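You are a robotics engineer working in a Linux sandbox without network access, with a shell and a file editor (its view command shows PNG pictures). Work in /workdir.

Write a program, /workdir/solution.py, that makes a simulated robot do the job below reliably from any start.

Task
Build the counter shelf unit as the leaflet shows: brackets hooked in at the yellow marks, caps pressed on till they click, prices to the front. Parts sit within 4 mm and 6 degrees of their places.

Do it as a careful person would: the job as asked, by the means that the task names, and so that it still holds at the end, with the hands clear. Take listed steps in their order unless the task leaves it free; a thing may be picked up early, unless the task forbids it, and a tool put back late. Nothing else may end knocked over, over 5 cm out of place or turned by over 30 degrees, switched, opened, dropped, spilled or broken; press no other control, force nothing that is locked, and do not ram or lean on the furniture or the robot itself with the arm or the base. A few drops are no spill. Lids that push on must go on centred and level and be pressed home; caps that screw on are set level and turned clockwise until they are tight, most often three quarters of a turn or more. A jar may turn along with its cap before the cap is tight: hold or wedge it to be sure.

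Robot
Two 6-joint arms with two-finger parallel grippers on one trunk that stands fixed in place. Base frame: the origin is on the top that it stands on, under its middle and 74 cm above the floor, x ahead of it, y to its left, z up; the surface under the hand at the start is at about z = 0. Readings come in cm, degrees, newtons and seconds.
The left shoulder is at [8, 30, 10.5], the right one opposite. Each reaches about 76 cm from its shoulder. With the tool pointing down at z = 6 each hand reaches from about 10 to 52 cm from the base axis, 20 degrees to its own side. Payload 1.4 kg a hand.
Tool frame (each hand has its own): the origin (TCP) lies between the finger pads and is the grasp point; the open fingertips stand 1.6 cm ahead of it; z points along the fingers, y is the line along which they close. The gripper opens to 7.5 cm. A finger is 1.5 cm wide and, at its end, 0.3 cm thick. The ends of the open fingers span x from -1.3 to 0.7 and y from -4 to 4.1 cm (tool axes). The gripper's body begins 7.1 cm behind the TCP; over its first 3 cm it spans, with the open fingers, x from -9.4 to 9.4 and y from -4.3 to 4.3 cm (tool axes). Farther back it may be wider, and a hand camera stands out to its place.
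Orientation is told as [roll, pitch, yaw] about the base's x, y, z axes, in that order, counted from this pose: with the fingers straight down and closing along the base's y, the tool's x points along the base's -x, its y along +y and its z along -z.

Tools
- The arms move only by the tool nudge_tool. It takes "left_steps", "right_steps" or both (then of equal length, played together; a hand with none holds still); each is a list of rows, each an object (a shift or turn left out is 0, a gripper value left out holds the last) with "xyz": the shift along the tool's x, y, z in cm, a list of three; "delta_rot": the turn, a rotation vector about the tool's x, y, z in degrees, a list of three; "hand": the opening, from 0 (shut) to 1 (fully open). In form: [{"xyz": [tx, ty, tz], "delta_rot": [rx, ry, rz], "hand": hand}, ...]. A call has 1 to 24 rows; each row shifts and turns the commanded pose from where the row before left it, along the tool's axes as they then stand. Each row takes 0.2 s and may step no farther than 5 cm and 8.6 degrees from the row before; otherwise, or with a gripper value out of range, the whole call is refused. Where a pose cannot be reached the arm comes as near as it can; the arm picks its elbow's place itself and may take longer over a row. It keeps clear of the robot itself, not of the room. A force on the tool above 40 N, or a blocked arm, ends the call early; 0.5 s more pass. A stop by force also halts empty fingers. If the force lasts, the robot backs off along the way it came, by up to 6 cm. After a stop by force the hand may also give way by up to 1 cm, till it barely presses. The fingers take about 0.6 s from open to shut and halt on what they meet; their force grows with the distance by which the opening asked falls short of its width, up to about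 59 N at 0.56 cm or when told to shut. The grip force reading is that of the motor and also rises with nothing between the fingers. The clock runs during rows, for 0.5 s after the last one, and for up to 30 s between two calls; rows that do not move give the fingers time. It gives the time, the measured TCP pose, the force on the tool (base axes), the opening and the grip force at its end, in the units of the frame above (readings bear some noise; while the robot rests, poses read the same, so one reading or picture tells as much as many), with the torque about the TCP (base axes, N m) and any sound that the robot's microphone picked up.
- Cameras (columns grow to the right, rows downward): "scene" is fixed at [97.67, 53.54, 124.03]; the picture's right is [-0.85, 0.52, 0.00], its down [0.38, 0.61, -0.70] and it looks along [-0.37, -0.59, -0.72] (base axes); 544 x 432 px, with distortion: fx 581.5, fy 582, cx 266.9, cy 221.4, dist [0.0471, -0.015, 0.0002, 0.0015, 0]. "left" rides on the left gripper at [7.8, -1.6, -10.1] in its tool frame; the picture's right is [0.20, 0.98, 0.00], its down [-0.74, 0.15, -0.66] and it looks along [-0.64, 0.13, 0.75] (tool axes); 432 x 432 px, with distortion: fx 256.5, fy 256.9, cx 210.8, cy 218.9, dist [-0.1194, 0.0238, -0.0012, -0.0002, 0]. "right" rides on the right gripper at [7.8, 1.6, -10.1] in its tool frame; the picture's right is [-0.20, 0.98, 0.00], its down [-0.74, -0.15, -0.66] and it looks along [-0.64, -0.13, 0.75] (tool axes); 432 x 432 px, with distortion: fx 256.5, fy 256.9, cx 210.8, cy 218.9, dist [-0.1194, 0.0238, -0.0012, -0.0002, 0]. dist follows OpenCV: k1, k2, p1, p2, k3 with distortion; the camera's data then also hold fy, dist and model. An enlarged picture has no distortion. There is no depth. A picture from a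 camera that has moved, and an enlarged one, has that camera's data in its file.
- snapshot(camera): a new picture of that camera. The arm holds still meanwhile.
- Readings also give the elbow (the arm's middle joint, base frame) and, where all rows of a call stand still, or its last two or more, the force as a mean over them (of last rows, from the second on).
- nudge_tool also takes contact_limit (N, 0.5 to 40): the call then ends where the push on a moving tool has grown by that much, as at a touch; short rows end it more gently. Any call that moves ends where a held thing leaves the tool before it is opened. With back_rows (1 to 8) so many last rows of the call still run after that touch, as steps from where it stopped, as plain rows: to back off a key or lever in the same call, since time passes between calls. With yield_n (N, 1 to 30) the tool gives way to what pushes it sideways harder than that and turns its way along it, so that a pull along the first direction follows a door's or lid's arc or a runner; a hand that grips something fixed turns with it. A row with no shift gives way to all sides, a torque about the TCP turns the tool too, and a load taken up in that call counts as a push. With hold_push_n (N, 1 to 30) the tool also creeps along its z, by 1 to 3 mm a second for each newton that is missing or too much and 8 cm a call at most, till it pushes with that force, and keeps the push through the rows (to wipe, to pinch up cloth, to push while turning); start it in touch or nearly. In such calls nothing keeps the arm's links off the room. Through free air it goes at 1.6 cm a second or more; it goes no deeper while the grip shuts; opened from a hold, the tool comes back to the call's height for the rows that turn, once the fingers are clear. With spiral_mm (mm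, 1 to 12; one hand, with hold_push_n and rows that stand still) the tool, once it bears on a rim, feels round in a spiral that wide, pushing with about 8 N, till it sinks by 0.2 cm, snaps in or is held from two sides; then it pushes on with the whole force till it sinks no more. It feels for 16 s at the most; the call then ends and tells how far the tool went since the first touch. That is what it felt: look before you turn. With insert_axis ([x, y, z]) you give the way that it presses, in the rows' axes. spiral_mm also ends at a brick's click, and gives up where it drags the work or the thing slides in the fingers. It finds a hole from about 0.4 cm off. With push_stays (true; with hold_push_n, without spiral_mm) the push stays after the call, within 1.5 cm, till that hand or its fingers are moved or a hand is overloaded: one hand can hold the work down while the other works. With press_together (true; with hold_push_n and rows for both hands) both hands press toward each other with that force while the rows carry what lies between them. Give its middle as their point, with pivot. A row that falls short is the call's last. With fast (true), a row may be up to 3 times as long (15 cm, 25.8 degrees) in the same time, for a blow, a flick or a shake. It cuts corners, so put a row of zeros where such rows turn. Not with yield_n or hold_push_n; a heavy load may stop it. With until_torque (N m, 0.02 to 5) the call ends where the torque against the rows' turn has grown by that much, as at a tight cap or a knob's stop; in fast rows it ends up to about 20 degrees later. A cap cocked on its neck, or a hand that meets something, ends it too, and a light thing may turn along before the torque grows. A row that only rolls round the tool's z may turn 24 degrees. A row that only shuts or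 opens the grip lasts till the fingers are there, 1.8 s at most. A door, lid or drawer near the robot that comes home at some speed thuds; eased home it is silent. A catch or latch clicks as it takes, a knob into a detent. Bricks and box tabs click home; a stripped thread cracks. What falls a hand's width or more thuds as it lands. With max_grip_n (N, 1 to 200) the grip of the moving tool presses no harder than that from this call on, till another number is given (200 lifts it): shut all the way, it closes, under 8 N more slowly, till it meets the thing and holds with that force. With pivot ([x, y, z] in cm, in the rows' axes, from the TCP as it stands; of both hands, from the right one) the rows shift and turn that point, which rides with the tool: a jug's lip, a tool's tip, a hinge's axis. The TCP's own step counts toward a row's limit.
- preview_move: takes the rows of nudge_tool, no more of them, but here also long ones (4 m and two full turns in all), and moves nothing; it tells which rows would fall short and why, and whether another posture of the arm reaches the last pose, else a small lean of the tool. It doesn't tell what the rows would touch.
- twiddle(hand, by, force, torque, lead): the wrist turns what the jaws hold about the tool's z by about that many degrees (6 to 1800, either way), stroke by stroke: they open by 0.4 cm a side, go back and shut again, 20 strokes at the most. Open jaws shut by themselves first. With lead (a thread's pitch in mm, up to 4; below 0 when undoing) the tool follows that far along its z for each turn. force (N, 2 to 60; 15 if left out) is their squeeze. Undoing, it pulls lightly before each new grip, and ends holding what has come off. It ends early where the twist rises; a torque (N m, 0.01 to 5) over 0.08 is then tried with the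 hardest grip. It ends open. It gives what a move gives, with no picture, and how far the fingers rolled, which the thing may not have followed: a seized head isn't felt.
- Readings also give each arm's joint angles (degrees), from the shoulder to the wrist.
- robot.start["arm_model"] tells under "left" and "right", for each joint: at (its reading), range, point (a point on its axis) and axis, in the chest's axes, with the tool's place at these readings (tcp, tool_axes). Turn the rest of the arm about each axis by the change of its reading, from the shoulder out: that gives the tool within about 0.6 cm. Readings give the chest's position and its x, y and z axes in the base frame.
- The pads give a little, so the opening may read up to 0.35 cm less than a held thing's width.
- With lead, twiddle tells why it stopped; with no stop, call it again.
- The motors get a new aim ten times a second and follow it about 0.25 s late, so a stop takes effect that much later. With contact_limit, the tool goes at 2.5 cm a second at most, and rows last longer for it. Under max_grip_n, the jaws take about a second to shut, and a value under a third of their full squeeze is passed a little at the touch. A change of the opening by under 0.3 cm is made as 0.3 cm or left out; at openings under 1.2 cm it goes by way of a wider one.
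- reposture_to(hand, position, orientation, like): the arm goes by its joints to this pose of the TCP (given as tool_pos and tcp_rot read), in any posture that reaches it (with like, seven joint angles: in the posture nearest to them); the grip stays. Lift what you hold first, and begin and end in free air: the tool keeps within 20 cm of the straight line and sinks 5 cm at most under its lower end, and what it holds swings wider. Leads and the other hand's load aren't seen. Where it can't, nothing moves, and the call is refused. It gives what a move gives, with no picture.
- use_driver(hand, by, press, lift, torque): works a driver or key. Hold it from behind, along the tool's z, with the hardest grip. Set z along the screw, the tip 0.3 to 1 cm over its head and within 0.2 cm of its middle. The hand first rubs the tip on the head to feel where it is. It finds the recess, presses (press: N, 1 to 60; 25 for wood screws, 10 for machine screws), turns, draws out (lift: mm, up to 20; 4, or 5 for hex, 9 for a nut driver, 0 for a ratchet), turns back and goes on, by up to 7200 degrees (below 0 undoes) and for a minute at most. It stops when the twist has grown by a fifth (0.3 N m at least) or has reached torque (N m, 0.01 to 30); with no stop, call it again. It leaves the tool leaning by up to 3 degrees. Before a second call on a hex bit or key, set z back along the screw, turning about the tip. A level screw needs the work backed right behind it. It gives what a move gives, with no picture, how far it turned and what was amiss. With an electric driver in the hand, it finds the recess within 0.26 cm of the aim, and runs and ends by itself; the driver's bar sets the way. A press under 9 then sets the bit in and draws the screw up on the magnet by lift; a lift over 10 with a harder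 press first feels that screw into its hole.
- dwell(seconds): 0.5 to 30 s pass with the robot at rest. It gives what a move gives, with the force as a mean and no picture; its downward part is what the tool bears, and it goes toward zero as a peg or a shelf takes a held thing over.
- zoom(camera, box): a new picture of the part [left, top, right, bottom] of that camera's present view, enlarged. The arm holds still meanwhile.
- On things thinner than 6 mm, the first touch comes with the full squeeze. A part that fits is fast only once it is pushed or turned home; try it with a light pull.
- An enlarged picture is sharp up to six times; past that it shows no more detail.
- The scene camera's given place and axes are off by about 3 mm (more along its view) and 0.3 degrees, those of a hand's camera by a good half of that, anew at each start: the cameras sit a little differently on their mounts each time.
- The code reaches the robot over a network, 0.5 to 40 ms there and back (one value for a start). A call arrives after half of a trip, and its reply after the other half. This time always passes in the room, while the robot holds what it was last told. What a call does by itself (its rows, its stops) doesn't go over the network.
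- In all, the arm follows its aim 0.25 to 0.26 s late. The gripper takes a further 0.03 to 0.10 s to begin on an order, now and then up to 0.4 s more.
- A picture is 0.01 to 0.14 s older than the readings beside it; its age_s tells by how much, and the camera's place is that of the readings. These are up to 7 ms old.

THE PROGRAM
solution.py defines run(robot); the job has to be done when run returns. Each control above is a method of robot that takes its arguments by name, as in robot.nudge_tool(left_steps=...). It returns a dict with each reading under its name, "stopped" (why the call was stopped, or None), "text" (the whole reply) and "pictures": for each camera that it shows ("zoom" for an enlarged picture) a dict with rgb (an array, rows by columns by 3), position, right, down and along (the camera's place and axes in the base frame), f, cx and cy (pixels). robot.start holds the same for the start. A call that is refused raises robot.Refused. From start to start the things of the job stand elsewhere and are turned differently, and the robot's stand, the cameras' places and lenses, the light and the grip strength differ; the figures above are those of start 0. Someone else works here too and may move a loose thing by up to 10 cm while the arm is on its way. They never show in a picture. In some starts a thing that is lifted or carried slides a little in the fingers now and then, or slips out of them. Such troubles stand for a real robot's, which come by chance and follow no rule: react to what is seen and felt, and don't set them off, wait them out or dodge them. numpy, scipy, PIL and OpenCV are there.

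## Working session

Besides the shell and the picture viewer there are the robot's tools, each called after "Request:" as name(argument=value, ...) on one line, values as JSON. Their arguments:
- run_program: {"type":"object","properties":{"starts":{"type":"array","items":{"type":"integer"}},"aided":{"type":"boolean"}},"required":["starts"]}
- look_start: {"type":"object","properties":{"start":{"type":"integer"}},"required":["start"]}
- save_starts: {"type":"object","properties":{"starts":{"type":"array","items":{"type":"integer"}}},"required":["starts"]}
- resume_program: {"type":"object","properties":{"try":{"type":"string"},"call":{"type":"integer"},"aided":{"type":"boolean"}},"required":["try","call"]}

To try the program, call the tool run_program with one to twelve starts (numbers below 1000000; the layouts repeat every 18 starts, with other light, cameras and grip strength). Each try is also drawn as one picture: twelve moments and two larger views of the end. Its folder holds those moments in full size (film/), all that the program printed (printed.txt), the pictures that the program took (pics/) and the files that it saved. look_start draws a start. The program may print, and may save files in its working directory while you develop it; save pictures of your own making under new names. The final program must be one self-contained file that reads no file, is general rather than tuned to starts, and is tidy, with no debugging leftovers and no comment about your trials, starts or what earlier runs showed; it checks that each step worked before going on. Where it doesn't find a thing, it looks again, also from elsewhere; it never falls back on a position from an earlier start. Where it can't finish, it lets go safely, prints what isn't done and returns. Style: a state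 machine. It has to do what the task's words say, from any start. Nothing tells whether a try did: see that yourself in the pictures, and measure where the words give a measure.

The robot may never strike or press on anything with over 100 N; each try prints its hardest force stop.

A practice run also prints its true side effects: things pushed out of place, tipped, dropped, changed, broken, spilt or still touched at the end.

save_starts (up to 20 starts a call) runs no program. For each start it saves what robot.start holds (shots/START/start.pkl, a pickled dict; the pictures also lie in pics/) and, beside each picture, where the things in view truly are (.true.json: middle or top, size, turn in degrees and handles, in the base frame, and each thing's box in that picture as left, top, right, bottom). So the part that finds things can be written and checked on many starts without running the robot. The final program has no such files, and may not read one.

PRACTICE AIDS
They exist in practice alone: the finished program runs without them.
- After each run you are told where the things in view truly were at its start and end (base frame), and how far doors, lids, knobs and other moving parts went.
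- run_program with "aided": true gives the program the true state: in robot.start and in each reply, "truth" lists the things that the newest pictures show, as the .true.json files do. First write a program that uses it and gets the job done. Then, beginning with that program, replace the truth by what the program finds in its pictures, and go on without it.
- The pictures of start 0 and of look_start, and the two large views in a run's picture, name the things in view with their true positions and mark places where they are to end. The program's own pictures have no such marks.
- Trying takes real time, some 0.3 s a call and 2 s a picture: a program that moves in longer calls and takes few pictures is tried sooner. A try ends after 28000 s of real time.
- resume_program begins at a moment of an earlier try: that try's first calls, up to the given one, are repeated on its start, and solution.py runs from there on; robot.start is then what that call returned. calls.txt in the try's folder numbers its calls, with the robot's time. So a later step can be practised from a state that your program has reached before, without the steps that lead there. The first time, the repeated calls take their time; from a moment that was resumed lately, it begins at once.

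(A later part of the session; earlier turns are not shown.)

View /workdir/runs/075_start1095/film.png

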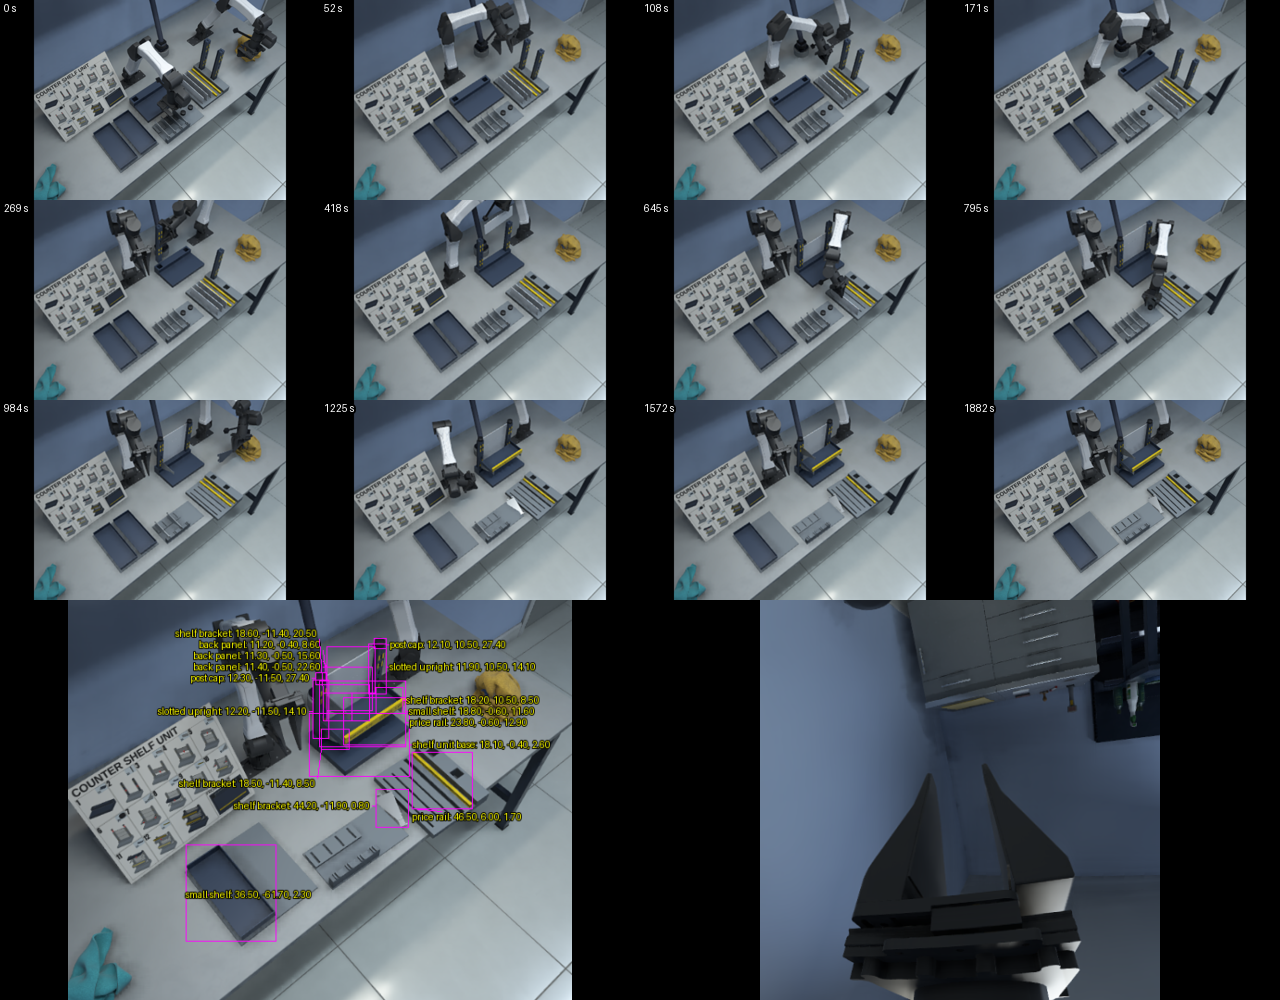

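```bash
cd /workdir && ls runs/075_start1095/pics | grep png | tail -130 | tr '\n' ' '; echo; grep -n "" runs/075_start1095/calls.txt | tail -3; cat src/80_hands.py; cat mont.py | head -30
```

```text
669_zoom.png 670_zoom.png 677_zoom.png 678_zoom.png 679_zoom.png 684_zoom.png 685_zoom.png 686_zoom.png 690_zoom.png 691_zoom.png 692_zoom.png 699_zoom.png 700_zoom.png 701_zoom.png 704_zoom.png 705_zoom.png 706_zoom.png 707_zoom.png 714_zoom.png 715_zoom.png 718_zoom.png 723_zoom.png 724_zoom.png 730_zoom.png 731_zoom.png 735_zoom.png 740_zoom.png 741_zoom.png 749_zoom.png 750_zoom.png 751_zoom.png 755_zoom.png 756_zoom.png 757_zoom.png 761_zoom.png 762_zoom.png 763_zoom.png 768_zoom.png 769_zoom.png 770_zoom.png 773_zoom.png 774_zoom.png 775_zoom.png 776_zoom.png 781_zoom.png 782_zoom.png 785_zoom.png 789_zoom.png 790_zoom.png 796_zoom.png 797_zoom.png 800_zoom.png 805_zoom.png 806_zoom.png 813_zoom.png 814_zoom.png 815_zoom.png 820_zoom.png 821_zoom.png 822_zoom.png 826_zoom.png 827_zoom.png 828_zoom.png 833_zoom.png 834_zoom.png 835_zoom.png 839_zoom.png 840_zoom.png 841_zoom.png 844_zoom.png 845_zoom.png 846_zoom.png 847_zoom.png 853_zoom.png 854_zoom.png 857_zoom.png 861_zoom.png 862_zoom.png 868_zoom.png 869_zoom.png 870_zoom.png 874_zoom.png 875_zoom.png 876_zoom.png 880_zoom.png 881_zoom.png 882_zoom.png 887_zoom.png 888_zoom.png 890_zoom.png 896_zoom.png 897_zoom.png 898_zoom.png 901_zoom.png 902_zoom.png 903_zoom.png 904_zoom.png 909_zoom.png 910_zoom.png 915_zoom.png 920_zoom.png 921_zoom.png 927_zoom.png 930_zoom.png 931_zoom.png 932_zoom.png 937_zoom.png 938_zoom.png 942_zoom.png 946_zoom.png 947_zoom.png 953_zoom.png 954_zoom.png 955_zoom.png 958_zoom.png 959_zoom.png 960_zoom.png 966_zoom.png 967_zoom.png 968_zoom.png 974_zoom.png 975_zoom.png 976_zoom.png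 979_zoom.png 980_zoom.png 981_zoom.png 982_zoom.png 990_zoom.png 991_zoom.png 994_zoom.png 
1133:1133 1880.2 s nudge_tool
1134:1134 1880.9 s reposture_to
1135:1135 1882.2 s nudge_tool


# ---------------------------------------------------------------- handling things

MATES = {'upright': box((-1.3, 1.3), (-1.4, 1.4), (0,)), 'panel': box((0,), (-10, 10), (0,)), 'cap': box((0,), (0,), (0,)),
         'bracket': box((-1,), (0,), (-0.5, -3.5)), 'shelf': box((-4, 4), (-11, 11), (0,)), 'rail': box((0,), (-11, 11), (-2.6,))}
EFFORTS = ((0.4, 0.2), (0.6, 0.35), (0.7, 0.5), (1.5, 0.3), (3, 0.3))  # newtons of push, and width of feeling round
DRAG = {'base': 13, 'rack': 4}
RELIEF = {'base': 11 * UP, 'rack': 0 * UP}  # the hand bears part of the heavy base's weight


def raking_stroke(world, name):
    """The hand, its pose with the fingertips on top of a part (in the part's axes), and the shift that frees the part most."""
    T, shape = world.pose(name), shape_of(name)
    points, shifts = carry(T, shape.corners), ring(4, 0)
    with world.without([name]):
        around = ring(2.5, 0) + shifts[:, None, None]
        freedom = sum(world.distance(points[:, None] + share * around, 1).mean((1, 2)) for share in (0.5, 1))
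    shift = shifts[np.argmax(freedom + RNG.uniform(0, 0.05, len(shifts)) - (points[:, 0].mean() + shifts[:, 0] > table_front(world)))]
    plumb = carry(T, shape.middle) + np.outer(np.arange(4, -1, -0.05), UP)
    poses = random_turns(3000)
    poses = at(*plumb[np.argmax(world.distance(plumb) < 0)]) @ poses[poses[:, 2, 2] < -0.8] @ inv(TIP)
    ways = np.array([at(z=2), at(), at(*shift)]) @ poses[:, None]
    rooms = {hand: Space(world, hand, 0, [name], alone=True, floor=-0.3).room(ways, 1) for hand in SIDE}
    cost, hand, k = min((cost, hand, k) for hand in SIDE for k, cost in enumerate(cramp(rooms[hand]) + poses[:, 2, 2]))
    if np.isinf(cost):
        raise Trouble(f'no hand can get at the {name}')
    return hand, inv(T) @ poses[k], shift


class Hands(Eyes):
    """What the hands can do with a thing."""

    def __init__(self, robot):
        super().__init__(robot)
        self.tried, self.failed = [], []  # hand and grasp: the latest one, and those that led to trouble

    def distrust(self, hand, grasps):
        """How much each of the grasps is like those that have led to trouble."""
        marks = np.array([(0, 0, 0, 1), (8, 0, -10, 1)]).T
        return sum(np.exp(-(((grasps - grasp) @ marks) ** 2).sum((1, 2)) / 30) for other, grasp in self.failed if other == hand)

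    def move_to(self, hand, T):
        self.travel(hand, self.world.arm(hand).posture(T))

    def set_fingers(self, hand, opening):
        """Open or shut the empty fingers, where they meet nothing."""
        world = self.world
        if abs(opening - world.opening[hand]) > 0.25:
            if min(Space(world, hand, width).gap(world.posture(hand)) for width in np.linspace(world.opening[hand], opening, 5)) < 1:
                self.rest(hand)
            self.grip(hand, opening)

    def reach(self, hand, name, grasp, opening=None):
        """Bring the fingers to a thing, looking at it on the way. They keep to the side that has more room."""
        world, self.tried = self.world, [(hand, grasp)]
        self.set_fingers(hand, GRASPS[kind_of(name)].opening(grasp) if opening is None else opening)
        aims = grasp @ np.array([at(y=side) for side in (0, -0.25, 0.25)])
        aim = aims[Space(world, hand, ignore=[name]).gap(world.arm(hand).posture(world.pose(name) @ aims), 0.7).argmax()]
        approach = inv(world.pose(name)) @ way_out(world, hand, world.pose(name) @ aim)
        self.move_to(hand, world.pose(name) @ approach)
        self.look(name, [hand, 'scene'], size=0.7)
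        self.settle(hand, world.pose(name) @ between(aim, approach, 0.5), within=0.12)
        self.look(name, [hand], size=0.7)
        self.settle(hand, world.pose(name) @ between(aim, approach, 0.5), within=0.2)
        for shake in (0, 1, 1):
            self.glide(hand, world.pose(name) @ aim, 0.25 - 0.22 * shake, shake=shake)
            if norm((world.pose(hand) - world.pose(name) @ aim)[:3, 3]) < 0.3 + 0.3 * shake:
                return
        raise Trouble(f'the {hand} fingers do not get to the {name}')

    def holds(self, hand, name, grasp):
        width = GRASPS[kind_of(name)].width(grasp)
        return max(width - 0.4, 0.1) < self.world.opening[hand] < width + 0.3

    def take_hold(self, hand, name, grasp):
        self.grip(hand, 0)
        if not self.holds(hand, name, grasp):
            raise Trouble(f'the {hand} hand did not get the {name}')

    def let_go(self, hand):
        """Stop pushing, open and draw back."""
        self.relax(hand)
        self.grip(hand, min(1.3 * self.world.opening[hand] + 1.3, 7.5))
        self.glide(hand, way_out(self.world, hand, self.world.pose(hand)))

    def slide(self, hand, name, way):
        """Slide a thing over the table through these poses, pushing as hard as its friction turns out to need."""
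        world, shape, drag = self.world, shape_of(name), DRAG[name]
        hold, feet = inv(world.pose(name)) @ world.pose(hand), shape.bounds[::2]
        for goal in way:
            for _ in range(6):
                moves = carry(goal, feet) - carry(world.pose(name), feet)
                if norm(moves).max() < 1.0:
                    break
                push = np.mean([force_at(foot, drag * unit(move)) for foot, move in zip(carry(goal, feet), moves)], 0)
                self.glide(hand, goal @ hold, push=push + force_at((goal @ hold @ PAD)[:3, 3], RELIEF[name]))
                T = flat(world.pose(hand) @ inv(hold))
                world.value[name] = at(*((world.pose(hand) - T @ hold) @ PAD)[:2, 3]) @ T
                lag = ((carry(goal, feet) - carry(world.pose(name), feet)) * unit(moves)).sum(1).mean()
                drag = np.clip(drag + 1.5 * lag, 1, DRAG[name] + 10)
            else:
                raise Trouble(f'the {name} does not slide')
        world.loosen(name, spread(0, 2, 0.5, 0))

    def slider(self, name, way, poses, opening=5):
        """The hand and grasp that take a thing farthest along a way, and how many of its poses they reach."""
        world, options = self.world, []
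        moving = [name] + world.riders(name)
        forces = DRAG[name] * unit(np.diff([T[:3, 3] for T in way], axis=0)) + RELIEF[name]
        for hand in SIDE:
            arm, body = world.arm(hand), Space(world, hand, opening, self.kit() + ['leaflet'], alone=True, floor=-10)
            body.arm = RECKONED[hand]  # the robot refuses orders that would take it into itself
            room = Space(world, hand, opening, moving, alone=True).room((np.array(way)[:, None] @ poses)[:, :, None])
            room[0] = Space(world, hand, 1.4 * opening, [name], alone=True).room(way[0] @ poses[:, None])
            plain, orders, harder = (np.array([strained(arm, T @ poses, size * force) for T, force in zip(way, [forces[0], *forces])])
                                     for size in (0, 1, 1.5))
            room[0] = np.minimum(room[0], body.gap(plain[0]) + 0.4)
            strain = np.abs(orders - plain).max(-1)
            fine = np.minimum.accumulate((room > 0.4) & (strain < MOST_STRAIN) & [body.clearance(q) > 0.3 for q in orders])
            room = np.minimum(room, [body.gap(q) + 1 for q in harder]) + RNG.uniform(0, 0.5, len(poses))
            merit = fine.sum(0) * 0.6 ** self.distrust(hand, poses) + ((0.4 * room - 0.1 * strain) * fine).sum(0) / fine.sum(0).clip(1)
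            options.append((merit.max(), hand, poses[merit.argmax()], fine.sum(0)[merit.argmax()]))
        _, hand, grasp, count = max(options)
        if count < 2:
            raise Trouble(f'no hand can slide the {name}')
        self.rest(OTHER[hand])
        return hand, grasp, count

    def tool_way(self, name):
        return way_of(self.world, name) @ inv(self.world.value[name])

    def misses(self, name, goal):
        """How far each of a part's mating points is from where it would be at the goal."""
        mates = MATES[kind_of(name)]
        return carry(goal, mates) - carry(self.world.pose(name), mates)

    def feel(self, name, goal, direction, force, width):
        """Push the held part on while it circles round the goal, outward and back in, so that it finds a gap or comes unstuck."""
        hand, hold = self.world.parent[name], inv(self.world.value[name])
        mates = carry(goal, MATES[kind_of(name)])
        middle, k = mates.mean(0), np.arange(1, 21)
        sides = np.c_[np.cos(0.9 * k), np.sin(0.9 * k)] @ [goal[:3, 1], np.cross(direction, goal[:3, 1])] * np.sin(k * np.pi / 20)[:, None]
        twists = 2.5 * width * norm(sides) * np.sin(1.45 * k)
        poses = [at(*middle) @ screw(np.r_[twist * direction, width * side]) @ at(*-middle) @ goal @ hold
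                 for twist, side in zip(twists, sides)]
        pushes = [force_at(middle, force * (direction + 0.5 * side)) for side in sides]
        self.follow(hand, self.world.arm(hand).posture(np.array(poses)), pushes, 0.5)

    def advance(self, name, start, end):
        """Work the held part along a straight leg of its way, with more effort where it sticks."""
        world = self.world
        hand, hold = world.parent[name], inv(world.value[name])
        length, direction, level, stuck = norm((end - start)[:3, 3]), unit((end - start)[:3, 3]), 0, False
        levers = np.cross(carry(inv(hold @ PAD), MATES[kind_of(name)]), direction @ (end @ hold)[:3, :3])[:, 1]

        def short():
            return (self.misses(name, end) @ direction).max()

        for _ in range(40):
            before = short()
            if before < 0.2 + 0.06 * (level + stuck) or level == len(EFFORTS):
                break
            stride = 0.15 if stuck else np.clip(length - before - 1, 0.45, 3)
            goal = at(*-direction * max(before - stride, 0)) @ end
            if stuck:
                force, width = EFFORTS[level]
                self.feel(name, goal, direction, min(force, GRIP_TORQUE / max(np.abs(levers).max(), 1)), width)
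                stuck, level = before - short() < 0.13, (level + 1) * (before - short() < 0.25)
            else:
                self.glide(hand, goal @ hold, 0.08, shake=1.0)
                stuck = before - short() < max(0.7 * min(stride, before) - 0.15, 0.15)
                level *= stuck

    def set_down(self, hand, name, origin):
        """Put a held part back where it came from or, failing that, on a free part of the table."""
        world = self.world
        spots = [at(*RNG.uniform((15, -60), (40, 30)), -shape_of(name).low[2]) @ turn(2, RNG.uniform(0, 360)) for _ in range(2000)]
        ways = np.array([[at(z=z) @ T @ inv(world.value[name]) for z in (LIFT[kind_of(name)], 0.1)] for T in [origin] + spots])
        room = Space(world, hand, ignore=[name]).room(ways)
        room = np.r_[10 * room[0], np.minimum(room[1:], Space(world, hand, floor=-2).room(ways[1:]))]
        if room.max() > 0.1:
            self.move_to(hand, ways[room.argmax(), 0])
            self.settle(hand, ways[room.argmax(), 0])
            self.advance(name, *ways[room.argmax()] @ world.value[name])
        world.put(name, world.pose(name), spread(1, 1, 0.1, 0.1))
        self.let_go(hand)
import sys
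from PIL import Image, ImageDraw
def mont(files,out,cols=3,scale=1.0):
    ims=[Image.open(f).convert('RGB') for f in files]
    w=int(max(i.width for i in ims)*scale);h=int(max(i.height for i in ims)*scale)
    rows=(len(ims)+cols-1)//cols
    W=Image.new('RGB',(w*cols,h*rows))
    d=ImageDraw.Draw(W)
    for k,i in enumerate(ims):
        if scale!=1: i=i.resize((int(i.width*scale),int(i.height*scale)),Image.LANCZOS)
        W.paste(i,(w*(k%cols),h*(k//cols)))
        d.text((w*(k%cols)+3,h*(k//cols)+3),files[k].split('/')[-1][:-4],fill=(255,0,0))
    W.save(out)
if __name__=='__main__':
    mont(sys.argv[4:],sys.argv[1],int(sys.argv[2]),float(sys.argv[3]))
```

```bash
cd /workdir && cat src/78_eyes.py src/45_search.py; ls dev; cat sol
```

```text
# ---------------------------------------------------------------- finding and measuring things

REST = {'right': np.array([-15, -20, 80, 60, 0, 0.0]), 'left': np.array([40, -20, 80, 60, 0, 0.0])}
SURROUNDINGS = ('leaflet', 'pole', 'mount', 'clutter', 'wall')
STANDING = ('rack', 'base', 'tray', 'board', 'cap 1', 'cap 2')
STANCE = {'cap': (0.45, spread(0.2, 0, 0.4, 0.15))}  # height and doubt of loose parts


def corners_of(world, names):
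    return np.concatenate([carry(world.pose(name), shape_of(name).bounds) for name in names])


def around(points, margin):
    return (np.reshape(points, (-1, 1, 3)) + box(*[(-margin, margin)] * 3)).reshape(-1, 3)


class Eyes(Rig):
    """What the cameras can tell of a thing."""

    def kit(self):
        return [name for name in self.world.things() if kind_of(name) not in SURROUNDINGS]

    def lies_loose(self, name):
        return name in STEPS and self.world.parent[name] is None

    def rest(self, hand):
        if np.abs(self.world.posture(hand) - REST[hand]).max() > 6:
            self.travel(hand, REST[hand])

    def doubt_arm(self, hand, size):
        self.world.loosen(hand + ' zeros', 0.7 * size * ZEROS_SPREAD)
        self.world.loosen(hand + ' play', 2 * size * PLAY)

    def doubt_all(self, size):
        """Doubt where the scene's camera and all that it has measured stand to the arms."""
        names = [name for name in self.world.things() if self.world.parent[name] is None and name in ['leaflet'] + self.kit()]
        self.world.loosen_together(names + ['scene camera'], size * spread(0, 0.6, 1.0, 0))

    def align(self, view):
        """Fit a view to the kit. For a hand's camera, that tells where the arm truly is."""
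        hand = view.camera.split()[0]
        doubts = (self.doubt_arm, [(hand, size) for size in (0, 0.3, 1)], 0.75) if hand in SIDE else ()
        return self.kit() and recognise(self.world, [view], self.kit(), (), *doubts)

    def look(self, name, cameras, points=None, size=1.0):
        """Measure a thing anew, with those around it. It may have slid on its seat, or slid or swung between the pads."""
        world, holder = self.world, self.world.parent[name]
        points = around(corners_of(world, [name]), 1.5) if points is None else points
        views = [self.zoom(camera, points) for camera in cameras]
        others = [other for other in self.kit() if other != name]
        for other in others:
            world.loosen(other, spread(0, 0.05, 0.015, 0) * (world.parent[other] is None))

        def doubt(own, arms=0, shoved=0, slip=np.eye(4)):
            for hand in SIDE.keys() & cameras:
                self.doubt_arm(hand, arms)
            for other in self.kit():
                world.loosen(other, shoved * spread(0, 2, 0.6, 0) * (world.parent[other] is None))
            if holder in SIDE:
                world.value[name] = slip @ world.value[name]
                world.loosen(name, own * np.array([0.5, 2, 0.5, 0.2, 0.02, 0.2]), world.pose(holder) @ PAD)
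            else:
                world.loosen(name, own * spread(0.3, 0.5, 0.15, 0.12 if self.lies_loose(name) else 0.03))

        slips = [at(*-length * unit(world.pose(holder)[2, :3] * (1, 0, 1))) for length in (1, 2, 3)]
        slips += [PAD @ turn(1, sign * swing) @ inv(PAD) for swing in range(12, 97, 12) for sign in (-1, 1)]
        rounds = [(size,), (3.5,), (size, 0.3), (size, 0, 1)], [(3, 0, 0, slip) for slip in slips if holder in SIDE]
        if not any(recognise(world, views, [name], others, doubt, guesses) for guesses in rounds):
            raise Trouble(f'the {name} is not where it was thought to be')

    def watch(self, hand, points, way, distances=(14, 36)):
        """Bring a hand's camera to where it adds most to the other cameras' sight of some points, clear of the other tool's way."""
        trial, busy = copy.deepcopy(self.world), OTHER[hand]
        options = postures_to_see(trial, hand, points.mean(0), distances, 2)
        gaps = np.full(len(options), 3.0)

        def suppose(arm, q):
            trial.joints[arm] = q - trial.give(arm, q)

        def sight(camera):
            T, lens = trial.pose(camera + ' camera'), self.lens[camera]
            rays = unit(points - T[:3, 3])
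            seen = ~trial.hidden(T[:3, 3], points) & lens.shows(lens.pixels(carry(inv(T), points)), 20)
            return seen[:, None, None] * (np.eye(3) - rays[:, :, None] * rays[:, None])

        def haze(q):
            suppose(hand, q)
            return np.trace(inv(known + 0.5 * sight('scene') + sight(hand)).sum(0))

        for T in way[::-1]:
            suppose(busy, trial.arm(busy).posture(T))
            gaps = np.minimum(gaps, Space(trial, hand).clearance(options, 3))
        known = 0.15 * np.eye(3) + 0.5 * sight(busy)
        for q in sorted(options[gaps > max(gaps.max() - 0.5, 1.2)][:100], key=haze)[:3]:
            with contextlib.suppress(Trouble):
                self.travel(hand, q)
                break

    def search(self, camera, members, middle, span):
        """Search one camera's view for the first of the members, on which the others ride, and take up the best match."""
        name, best = next(iter(members)), (0, None)
        height, doubt = STANCE.get(kind_of(name), (0, spread(0, 2, 0.5, 0)))
        wide = self.zoom(camera, middle + box((-span, span), (-span, span), (0,)))
        self.align(wide)
        options = likely_poses(self.world, wide, members, [at(z=height)], middle, span, 7)
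        for score, T in options:
            if score < max(0.35, 0.75 * options[0][0] * bool(best[1])):
                break
            close = self.zoom(camera, around(np.concatenate([carry(T @ home, shape_of(part).bounds) for part, home in members.items()]), 2))
            trial = copy.deepcopy(self.world)
            for part, home in members.items():
                trial.put(part, home, spread(0.7, 0.3, 0.05, 0.02), name)
            trial.put(name, T, doubt * (1 if self.kit() else 2.5))
            share = fit(trial, [close], members)[0]
            merit = share + score / 5 + (standing_out(trial, close, name) if name in STEPS else 0)
            apart = all(norm((trial.pose(name) - trial.pose(other))[:3, 3]) > 2 for other in self.kit() if kind_of(other) == kind_of(name))
            if apart and share > (0.6 if name == 'leaflet' else 0.7) and merit > best[0]:
                best = merit, trial
        if best[1]:
            vars(self.world).update(vars(best[1]))
        return best[1] is not None

    def find(self, members, middle, span, tries=4):
        """Search with the scene's camera and, if that fails, with the nearer hand's from several sides."""
        hand = 'left' if middle[1] > 0 else 'right'
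        for k in range(tries):
            if k:
                options = postures_to_see(self.world, hand, middle, (35, 60), floor=32)
                self.travel(hand, options[RNG.integers(len(options))])
            with self.world.without(members):
                if any(self.search(camera, members, middle, span) for camera in ['scene'] + [hand] * bool(k)):
                    return True
        return False

    def find_kit(self):
        """Find whatever is not known yet. The table beyond the rack may bear other things, so the arms keep high there."""
        world, camera = self.world, self.world.pose('scene camera')
        everywhere = camera[:3, 3] - camera[:3, 2] * camera[2, 3] / camera[2, 2], 55
        for name in (*STANDING, 'leaflet'):
            members = {name: np.eye(4), **{part: T for part, (holder, T) in HOMES.items() if holder == name}}
            region = (carry(world.pose('tray'), (5, 5, 0)), 20) if name.startswith('cap') else everywhere
            if name not in world.value and not self.find(members, *region) and name != 'leaflet':
                raise Trouble(f'the {name} cannot be found')
        world.put('clutter', at(*world.pose('rack')[:2, 3] + (0, 35)), np.zeros(6))

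    def hunt(self, name, views, span):
        """Search the views for a part that may lie any way up round its last place, and take up the best match."""
        world, last, trials = self.world, self.world.pose(name), []
        with world.without([name]):
            for score, T in fallen_poses(world, views, name, last, span):
                trial = copy.deepcopy(world)
                trial.put(name, T, spread(2, 2, 0.2, 0.2))
                share = fit(trial, views, [name])[0]
                trials.append((score + share + max(standing_out(trial, view, name) for view in views) / 2, trial))
        merit, trial = max(trials, key=lambda item: item[0])
        if merit < 1.78:
            return False
        vars(world).update(vars(trial))
        world.ground(name)
        world.loosen(name, spread(2, 1, 0.1, 0.1))
        return True

    def check_face(self, name, cameras):
        """Tell which way round a part lies whose outline is the same both ways."""
        world, middle = self.world, shape_of(name).middle
        views = [self.zoom(camera, around(corners_of(world, [name]), 1.5)) for camera in cameras]
        recognise(world, views, [name])
        if any(is_turned_over(world, view, name) for view in views):
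            world.put(name, world.pose(name) @ at(*middle) @ turn(1, 180) @ at(*-middle), spread(2, 1, 0.1, 0.1))

    def find_part(self, name):
        """Find a part where it last was or round that place, looking from ever farther away."""
        world = self.world
        corners, hand = corners_of(world, [name]), 'left' if world.pose(name)[1, 3] > 0 else 'right'
        for span in (8, 11, 16, 25):
            self.watch(hand, corners, [world.pose(OTHER[hand])], (18 + span, 32 + span))
            views = [self.zoom(camera, around(corners, 0.7 * span)) for camera in ('scene', hand)]
            with world.without([name]):
                for view in views:
                    self.align(view)
            unmoved = recognise(world, views, [name], doubt=lambda: world.loosen(name, spread(1, 1, 0.1, 0.1)), need=0.88)
            if unmoved or self.hunt(name, views, span):
                if kind_of(name) in MARKS:
                    self.check_face(name, ('scene', hand))
                return True
        return False

    def take_stock(self):
        """Check that the things that stand on the table are where they were, and search round about for those that are not."""
        world = self.world
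        view = self.zoom('scene', corners_of(world, self.kit()))
        for name in [name for name in self.kit() if name in STANDING and world.parent[name] is None]:
            members = {part: inv(world.pose(name)) @ world.pose(part) for part in [name] + world.riders(name)}
            if is_missing(world, view, members):
                self.find(members, world.pose(name)[:3, 3], 14, tries=1)


# ---------------------------------------------------------------- searching a picture for a thing

def unexplained(world, view, width):
    """A mask of the view, without the edges of known things, the arms and the rack's hollows."""
    mask = np.ones(view.rgb.shape[:2], np.float32)
    spots = [(pixel, width) for pixel in Outline(world, view, world.things(), 3).pixels]
    hollows = [(carry(world.pose('rack'), centres), [radius] * len(centres)) for centres, radius in HOLLOWS if 'rack' in world.value]
    for centres, radii in [world.balls(hand) for hand in SIDE] + hollows:
        centres = carry(inv(world.pose(view.camera)), centres)
        spots += [(view.pixels(c), view.focal[0] * r / c[2]) for c, r in zip(centres, radii) if c[2] > r + 4]
    for pixel, radius in spots:
        cv2.circle(mask, tuple(pixel.round().astype(int).tolist()), int(radius + 0.5), 0, -1)
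    return mask


def edge_field(view, mask, pixels):
    """For a grid on a level plane, the edge through each cell: a complex number with twice the angle of its normal."""
    image = view.colours(pixels)
    slope = cv2.Sobel(image, cv2.CV_32F, 0, 1, scale=1 / 8) + 1j * cv2.Sobel(image, cv2.CV_32F, 1, 0, scale=1 / 8)
    square = (slope ** 2).sum(2)
    a, b, power = (cv2.GaussianBlur(v, (0, 0), 1.0) for v in (square.real, square.imag, (np.abs(slope) ** 2).sum(2)))
    free = cv2.remap(mask, *np.moveaxis(pixels.astype(np.float32), 2, 0), cv2.INTER_LINEAR)
    return (free * (a + 1j * b) / (cv2.dilate(power, None) + (3 * view.grain + 0.03 * image.mean(2)) ** 2)).astype(np.complex64)


def level_edges(shapes, eye, spacing):
    """Points along the level edges that the eye sees of some shapes, and the edges' directions as complex numbers."""
    rows = []
    for shape, T in shapes:
        tangents = shape.tangents @ T[:3, :3].T
        keep = shape.facing(carry(inv(T), eye)) & (np.abs(tangents[:, 2]) < 0.9) & (shape.rank % int(spacing / Shape.STEP) == 0)
        rows.append(np.c_[carry(T, shape.points[keep]), carry(T, (shape.points + 0.02 * shape.outward)[keep]), tangents[keep]])
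    rows = np.concatenate(rows)
    for shape, T in shapes:
        rows = rows[~shape.hides(carry(inv(T), eye), carry(inv(T), rows[:, 3:6]))]
    points, tangents = rows[:, :3], rows[:, 6:]
    run = unit(tangents - (points - eye) * tangents[:, 2:] / (points - eye)[:, 2:])
    return points, run[:, 0] + 1j * run[:, 1]


def distinct(found, name, count, apart):
    """The best of some scored poses of a thing, none of which is nearly another."""
    poses, marks = [], shape_of(name).middle if name.startswith('cap') else shape_of(name).bounds
    for score, T in sorted(found, key=lambda item: -item[0]):
        if len(poses) < count and all(np.max(norm(carry(T, marks) - carry(other, marks))) > apart for _, other in poses):
            poses.append((score, T))
    return poses


def likely_poses(world, view, members, rests, middle, span, count=5):
    """Scores and poses for a thing, with the members that ride on it, in one of its resting poses within the span of a point."""
    name, camera = next(iter(members)), world.pose(view.camera)
    size = norm(shape_of(name).high - shape_of(name).low)
    cell = np.clip(size / 100, 0.12, 0.4)
    rim, cells = int((size + 8) / cell), int(span / cell)
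    line = cell * np.arange(-cells - rim, cells + rim + 1)
    grid = box(middle[0] + line, middle[1] + line, (0,)).reshape(len(line), len(line), 3)
    mask = unexplained(world, view, 0.3 * view.focal[0] / norm(camera[:3, 3] - middle) + 1)
    places = grid[rim:rim + 2 * cells + 1:2, rim:rim + 2 * cells + 1:2]
    in_reach = (np.min([norm(places - arm.foot[:3, 3]) for arm in RECKONED.values()], 0) < 78) & (places[..., 0] > -5)
    fields, found = {}, []
    widest = 30 if name == 'leaflet' else 180  # the leaflet faces away from the wall
    for rest, yaw in itertools.product(rests, np.arange(-widest, widest, np.clip(90 / size, 2, 30))):
        T = turn(2, yaw) @ rest
        shapes = [(shape_of(part), T @ home) for part, home in members.items()]
        points, runs = level_edges(shapes, camera[:3, 3] - (*middle[:2], 0), 4 * cell)
        ways = (np.real((runs * np.exp(-1j * np.radians(yaw))) ** 2) > -0.9).astype(int)
        scores, counts = np.zeros((2, cells + 1, cells + 1), np.complex64), np.bincount(ways, minlength=2) + 2
        for (i, j, k), run, way in zip(np.round(points / cell).astype(int) + (rim, rim, 0), runs, ways):
            if k not in fields:
                fields[k] = edge_field(view, mask, view.pixels(carry(inv(camera), grid + k * cell * UP)))
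            scores[way] -= fields[k][i:i + 2 * cells + 1:2, j:j + 2 * cells + 1:2] * np.complex64(run ** -2)
        score = np.float32(scores.real.sum(0) / counts.sum() + (scores.real / counts[:, None, None]).min(0)) * in_reach
        peaks = np.argwhere((score == cv2.dilate(score, np.ones((9, 9)))) & (score > 0.7 * score.max()))
        found += [(score[tuple(peak)], at(*places[tuple(peak)]) @ T) for peak in peaks]
    return distinct(found, name, count, 2.5)


def standing_out(world, view, name):
    """How cleanly a thing's silhouette parts its own colour from that of the ground, up to 1."""
    camera = inv(world.pose(name)) @ world.pose(view.camera)
    colours = view.image[::3, ::3]
    pixels = 3 * box(*map(range, colours.shape[:2]), (0,))[:, 1::-1]
    far = carry(camera, 500 * np.c_[(pixels - view.centre) / view.focal, np.ones(len(pixels))])
    mask = shape_of(name).hides(camera[:3, 3], far).reshape(colours.shape[:2]).astype(np.uint8)
    brush = np.ones([int(0.4 * view.focal[0] / norm(camera[:3, 3])) * 2 + 3] * 2, np.uint8)
    inner, outer = colours[mask > cv2.erode(mask, brush)], colours[mask < cv2.dilate(mask, brush)]
    if not len(inner) or not len(outer):
        return 0.0
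    own, ground = np.median(colours[mask > 0], 0), np.median(outer, 0)
    return np.mean(norm(inner - own) < norm(inner - ground)) - np.mean(norm(outer - own) < norm(outer - ground))


def is_yellow(colours):
    return colours[..., :2].min(-1) > 1.6 * colours[..., 2] + 8


def edge_distances(world, view, name, point):
    """For twelve directions, how far each pixel lies from an edge that may be the part's, in cm at the point's distance."""
    scale = view.focal[0] / norm(world.pose(view.camera)[:3, 3] - point)
    image = cv2.GaussianBlur(view.image, (0, 0), 0.8)
    dx, dy = (cv2.Sobel(image, cv2.CV_32F, *order) / (view.grain + 0.003 * image) for order in ((1, 0), (0, 1)))
    edges = cv2.Canny(np.int16(dx), np.int16(dy), 10, 22, L2gradient=True) * unexplained(world, view, 0.1 * scale + 1) > 0
    if name.startswith('rail'):  # an empty slot has a rail's outline, but not its colour
        edges &= cv2.distanceTransform(np.uint8(~is_yellow(image)), cv2.DIST_L2, 3) < 0.2 * scale + 2
    angles = np.angle(((dx + 1j * dy) ** 2).sum(2))
    masks = [edges & (np.cos(angles - k * np.pi / 6) < -0.85) for k in range(12)]
    return np.array([cv2.distanceTransform(np.uint8(~mask), cv2.DIST_L2, 3) for mask in masks]) / scale


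def jostled(poses, middle, degrees, shifts):
    """The poses, turned at random about a point of theirs and shifted at random."""
    turns = Rotation.from_rotvec(degrees * RNG.normal(size=(len(poses), 3)), degrees=True).as_matrix()
    moved = np.array(poses)
    moved[:, :3, :3] = poses[:, :3, :3] @ turns
    moved[:, :3, 3] += (poses - moved)[:, :3, :3] @ middle + shifts * RNG.normal(size=(len(poses), 3))
    return moved


def lying_poses(world, shape, near, span, count):
    """Poses at random round a point in which a shape lies on one of its sides, a broad one most often, on what is below."""
    sides = np.array([turn(1, 90), turn(0, 90), at(), turn(1, -90), turn(0, -90), turn(0, 180)])
    odds = np.tile((shape.high - shape.low) ** -1.5, 2)
    poses = turn(2, RNG.uniform(0, 360, count)) @ sides[RNG.choice(6, count, p=odds / odds.sum())] @ at(*-shape.middle)
    line = np.arange(-2 * span, 2 * span + 1)
    heights = np.arange(max(near[2], 0) + 5, -0.3, -0.25)
    solid = world.distance(box(near[0] + line, near[1] + line, heights)).reshape(len(line), len(line), -1) < 0.13
    shifts = ((0.5 * span + 2) * RNG.normal(size=(count, 2))).clip(line[0], line[-1])
    ground = heights[solid.argmax(2)][tuple((shifts - line[0]).round().astype(int).T)]
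    poses[:, :3, 3] += np.c_[near[:2] + shifts, ground + np.abs(poses[:, 2, :3]) @ (shape.high - shape.middle)]
    return poses


def fallen_poses(world, views, name, near, span, count=10):
    """Scores and poses for a part that may lie any way up, within about the span of the pose near."""
    shape = shape_of(name)
    k = RNG.choice(len(shape.points), 70, replace=False)
    maps = [edge_distances(world, view, name, near[:3, 3]) for view in views]
    swing = 115 / np.sqrt(norm(shape.high - shape.low) ** 2 - (shape.high - shape.low) ** 2)  # degrees that move its corners by a cm

    def score(poses, width):
        spots = np.float32(np.r_[shape.points[k], shape.bounds] @ poses[:, :3, :3].swapaxes(1, 2) + poses[:, None, :3, 3])
        gaps = world.distance(spots)
        total, free = -0.15 * np.maximum(gaps.min(1) - 2 * width, 0), gaps[:, :len(k)] > -0.15 - width
        if width < 0.5:  # something must bear it from below
            total -= 0.1 * (world.distance(spots - 2 * width * UP, 0) >= np.minimum(gaps - width, 0)).all(1)
        for view, distances in zip(views, maps):
            seen = (inv(world.pose(view.camera)) @ poses).transpose(0, 2, 1).astype(np.float32)
            points, tangents, first, second = (np.float32(vectors[k]) @ seen[:, :3, :3]
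                                               for vectors in (shape.points, shape.tangents, *shape.faces.swapaxes(0, 1)))
            points += seen[:, 3:, :3]
            first, second = ((face * points).sum(2) < 0 for face in (first, second))
            pixels = view.pixels(points)
            run = (view.pixels(points + 0.1 * tangents) - pixels) @ (1, 1j)
            x, y = np.moveaxis(pixels.round().clip(0, view.size - 1).astype(int), 2, 0)
            met = free * view.shows(pixels) / (1 + (distances[np.round(np.angle(run) * 12 / np.pi).astype(int) % 12, y, x] / width) ** 2)
            weights = np.where(shape.rounded[k], first != second, first | second) * np.abs(run)
            total += (weights * met).sum(1) / (weights.sum(1) + 1e-6) / len(views)
        return total

    sizes = RNG.uniform(0.05, 1, (10, 10000, 1))
    poses = [jostled(np.tile(near, (len(size), 1, 1)), shape.middle, size * swing, size * (1, 1, 0.6)) for size in 0.6 * span * sizes]
    lying = np.split(lying_poses(world, shape, carry(near, shape.middle), span, sizes.size), len(sizes))
    poses += [jostled(batch, shape.middle, size * swing, size * UP) for batch, size in zip(lying, 3 * sizes ** 2)]
    poses = np.concatenate([batch[np.argsort(score(batch, 0.7))[-12:]] for batch in poses])
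    for width in (0.7, 0.6, 0.5, 0.4, 0.3, 0.25, 0.2, 0.15):
        poses = jostled(np.repeat(poses, 50, 0), shape.middle, 0.7 * width * swing, 0.7 * width)
        scores = score(poses, width)
        best = 50 * np.arange(len(poses) // 50) + scores.reshape(-1, 50).argmax(1)
        poses, scores = poses[best], scores[best]
    if len(shape.planes) == 1:  # a plain solid looks the same when turned over: take it to have turned least
        flips = at(*shape.middle) @ np.array([at(), turn(0, 180), turn(1, 180), turn(2, 180)]) @ at(*-shape.middle)
        poses = [max(T @ flips, key=lambda flipped: (flipped * near)[:3, :3].sum()) for T in poses]
    return distinct(zip(scores, poses), name, count, 1)


def shows_print(shades):
    return np.percentile(np.abs(shades[3:] - shades[:-3]), 70) > 0.095


def shows_hole(shades):
    return np.median(shades) - shades[9:-9].mean() > 0.25


# The outward normal of a part's marked face, the half length of a line across it, and the test for the mark along that line.
MARKS = {'rail': (np.eye(3)[0], 10, shows_print), 'cap': (-UP, 1.2, shows_hole)}


def is_turned_over(world, view, name):
    """Whether a part shows its mark on what is taken for its plain face, or none on what is taken for its marked one."""
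    shape, (normal, span, shows_mark) = shape_of(name), MARKS[kind_of(name)]
    camera = inv(world.pose(name)) @ world.pose(view.camera)
    facing = unit(camera[:3, 3]) @ normal
    line = shape.middle + np.sign(facing) * normal * (shape.high - shape.middle + 0.01) + box((0,), np.arange(-span, span, 0.1), (0,))
    pixels = view.pixels(carry(inv(camera), line))
    seen = view.shows(pixels) & ~world.hidden(world.pose(view.camera)[:3, 3], carry(world.pose(name), line))
    if seen.sum() < min(len(line), 100) or abs(facing) < 0.4:
        return None
    return shows_mark(np.log(view.colours(pixels[None, seen])[0, :, :2].sum(1) + 20)) != (facing > 0)
T2.npy
__pycache__
aid.py
armfit.py
ba.py
cad.py
ck.py
dim.json
drops.py
ed.py
ex.py
f_22.8_-36.5.pkl
f_22.8_-41.5.pkl
f_27.8_-21.5.pkl
f_27.8_-26.5.pkl
f_27.8_-31.5.pkl
f_27.8_-36.5.pkl
f_32.8_-36.5.pkl
feas.py
har.py
kin.py
kin0.py
lib.py
lim.py
meas.py
mock.py
o0
o1
old_site.py
rec.py
s2.py
sites.py
study.py
t.py
t10.py
t11.py
t12.py
t13.py
t2.py
t20.py
t21.py
t22.py
t23.py
t24.py
t24mid.py
t25.py
t26.py
t27.py
t28.py
t29.py
t3.py
t30.py
t31.py
t32.py
t33.py
t34.py
t35.py
t36.py
t37.py
t38.py
t39.py
t4.py
t40.py
t41.py
t42.py
t43.py
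t44.py
t5.py
t50.py
t51.py
t52.py
t53.py
t54.py
t55.py
t56.py
t57.py
t58.py
t59.py
t6.py
t60.py
t61.py
t62.py
t63.py
t64.py
t65.py
t66.py
t67.py
t68.py
t69.py
t7.py
t8.py
t9.py
track.py
vw.py
x_shake.py
#!/bin/bash
# usage: sol 'options' ['extra code']
cat > /workdir/solution.py <<F
import sys;sys.path.insert(0,'/workdir/dev')
from har import *
$2
def run(robot):
    sys.stdout=open('log.txt','w',1)
    go(robot,$1)
F
python -c "import runpy;runpy.run_path(\"/workdir/solution.py\")"
```

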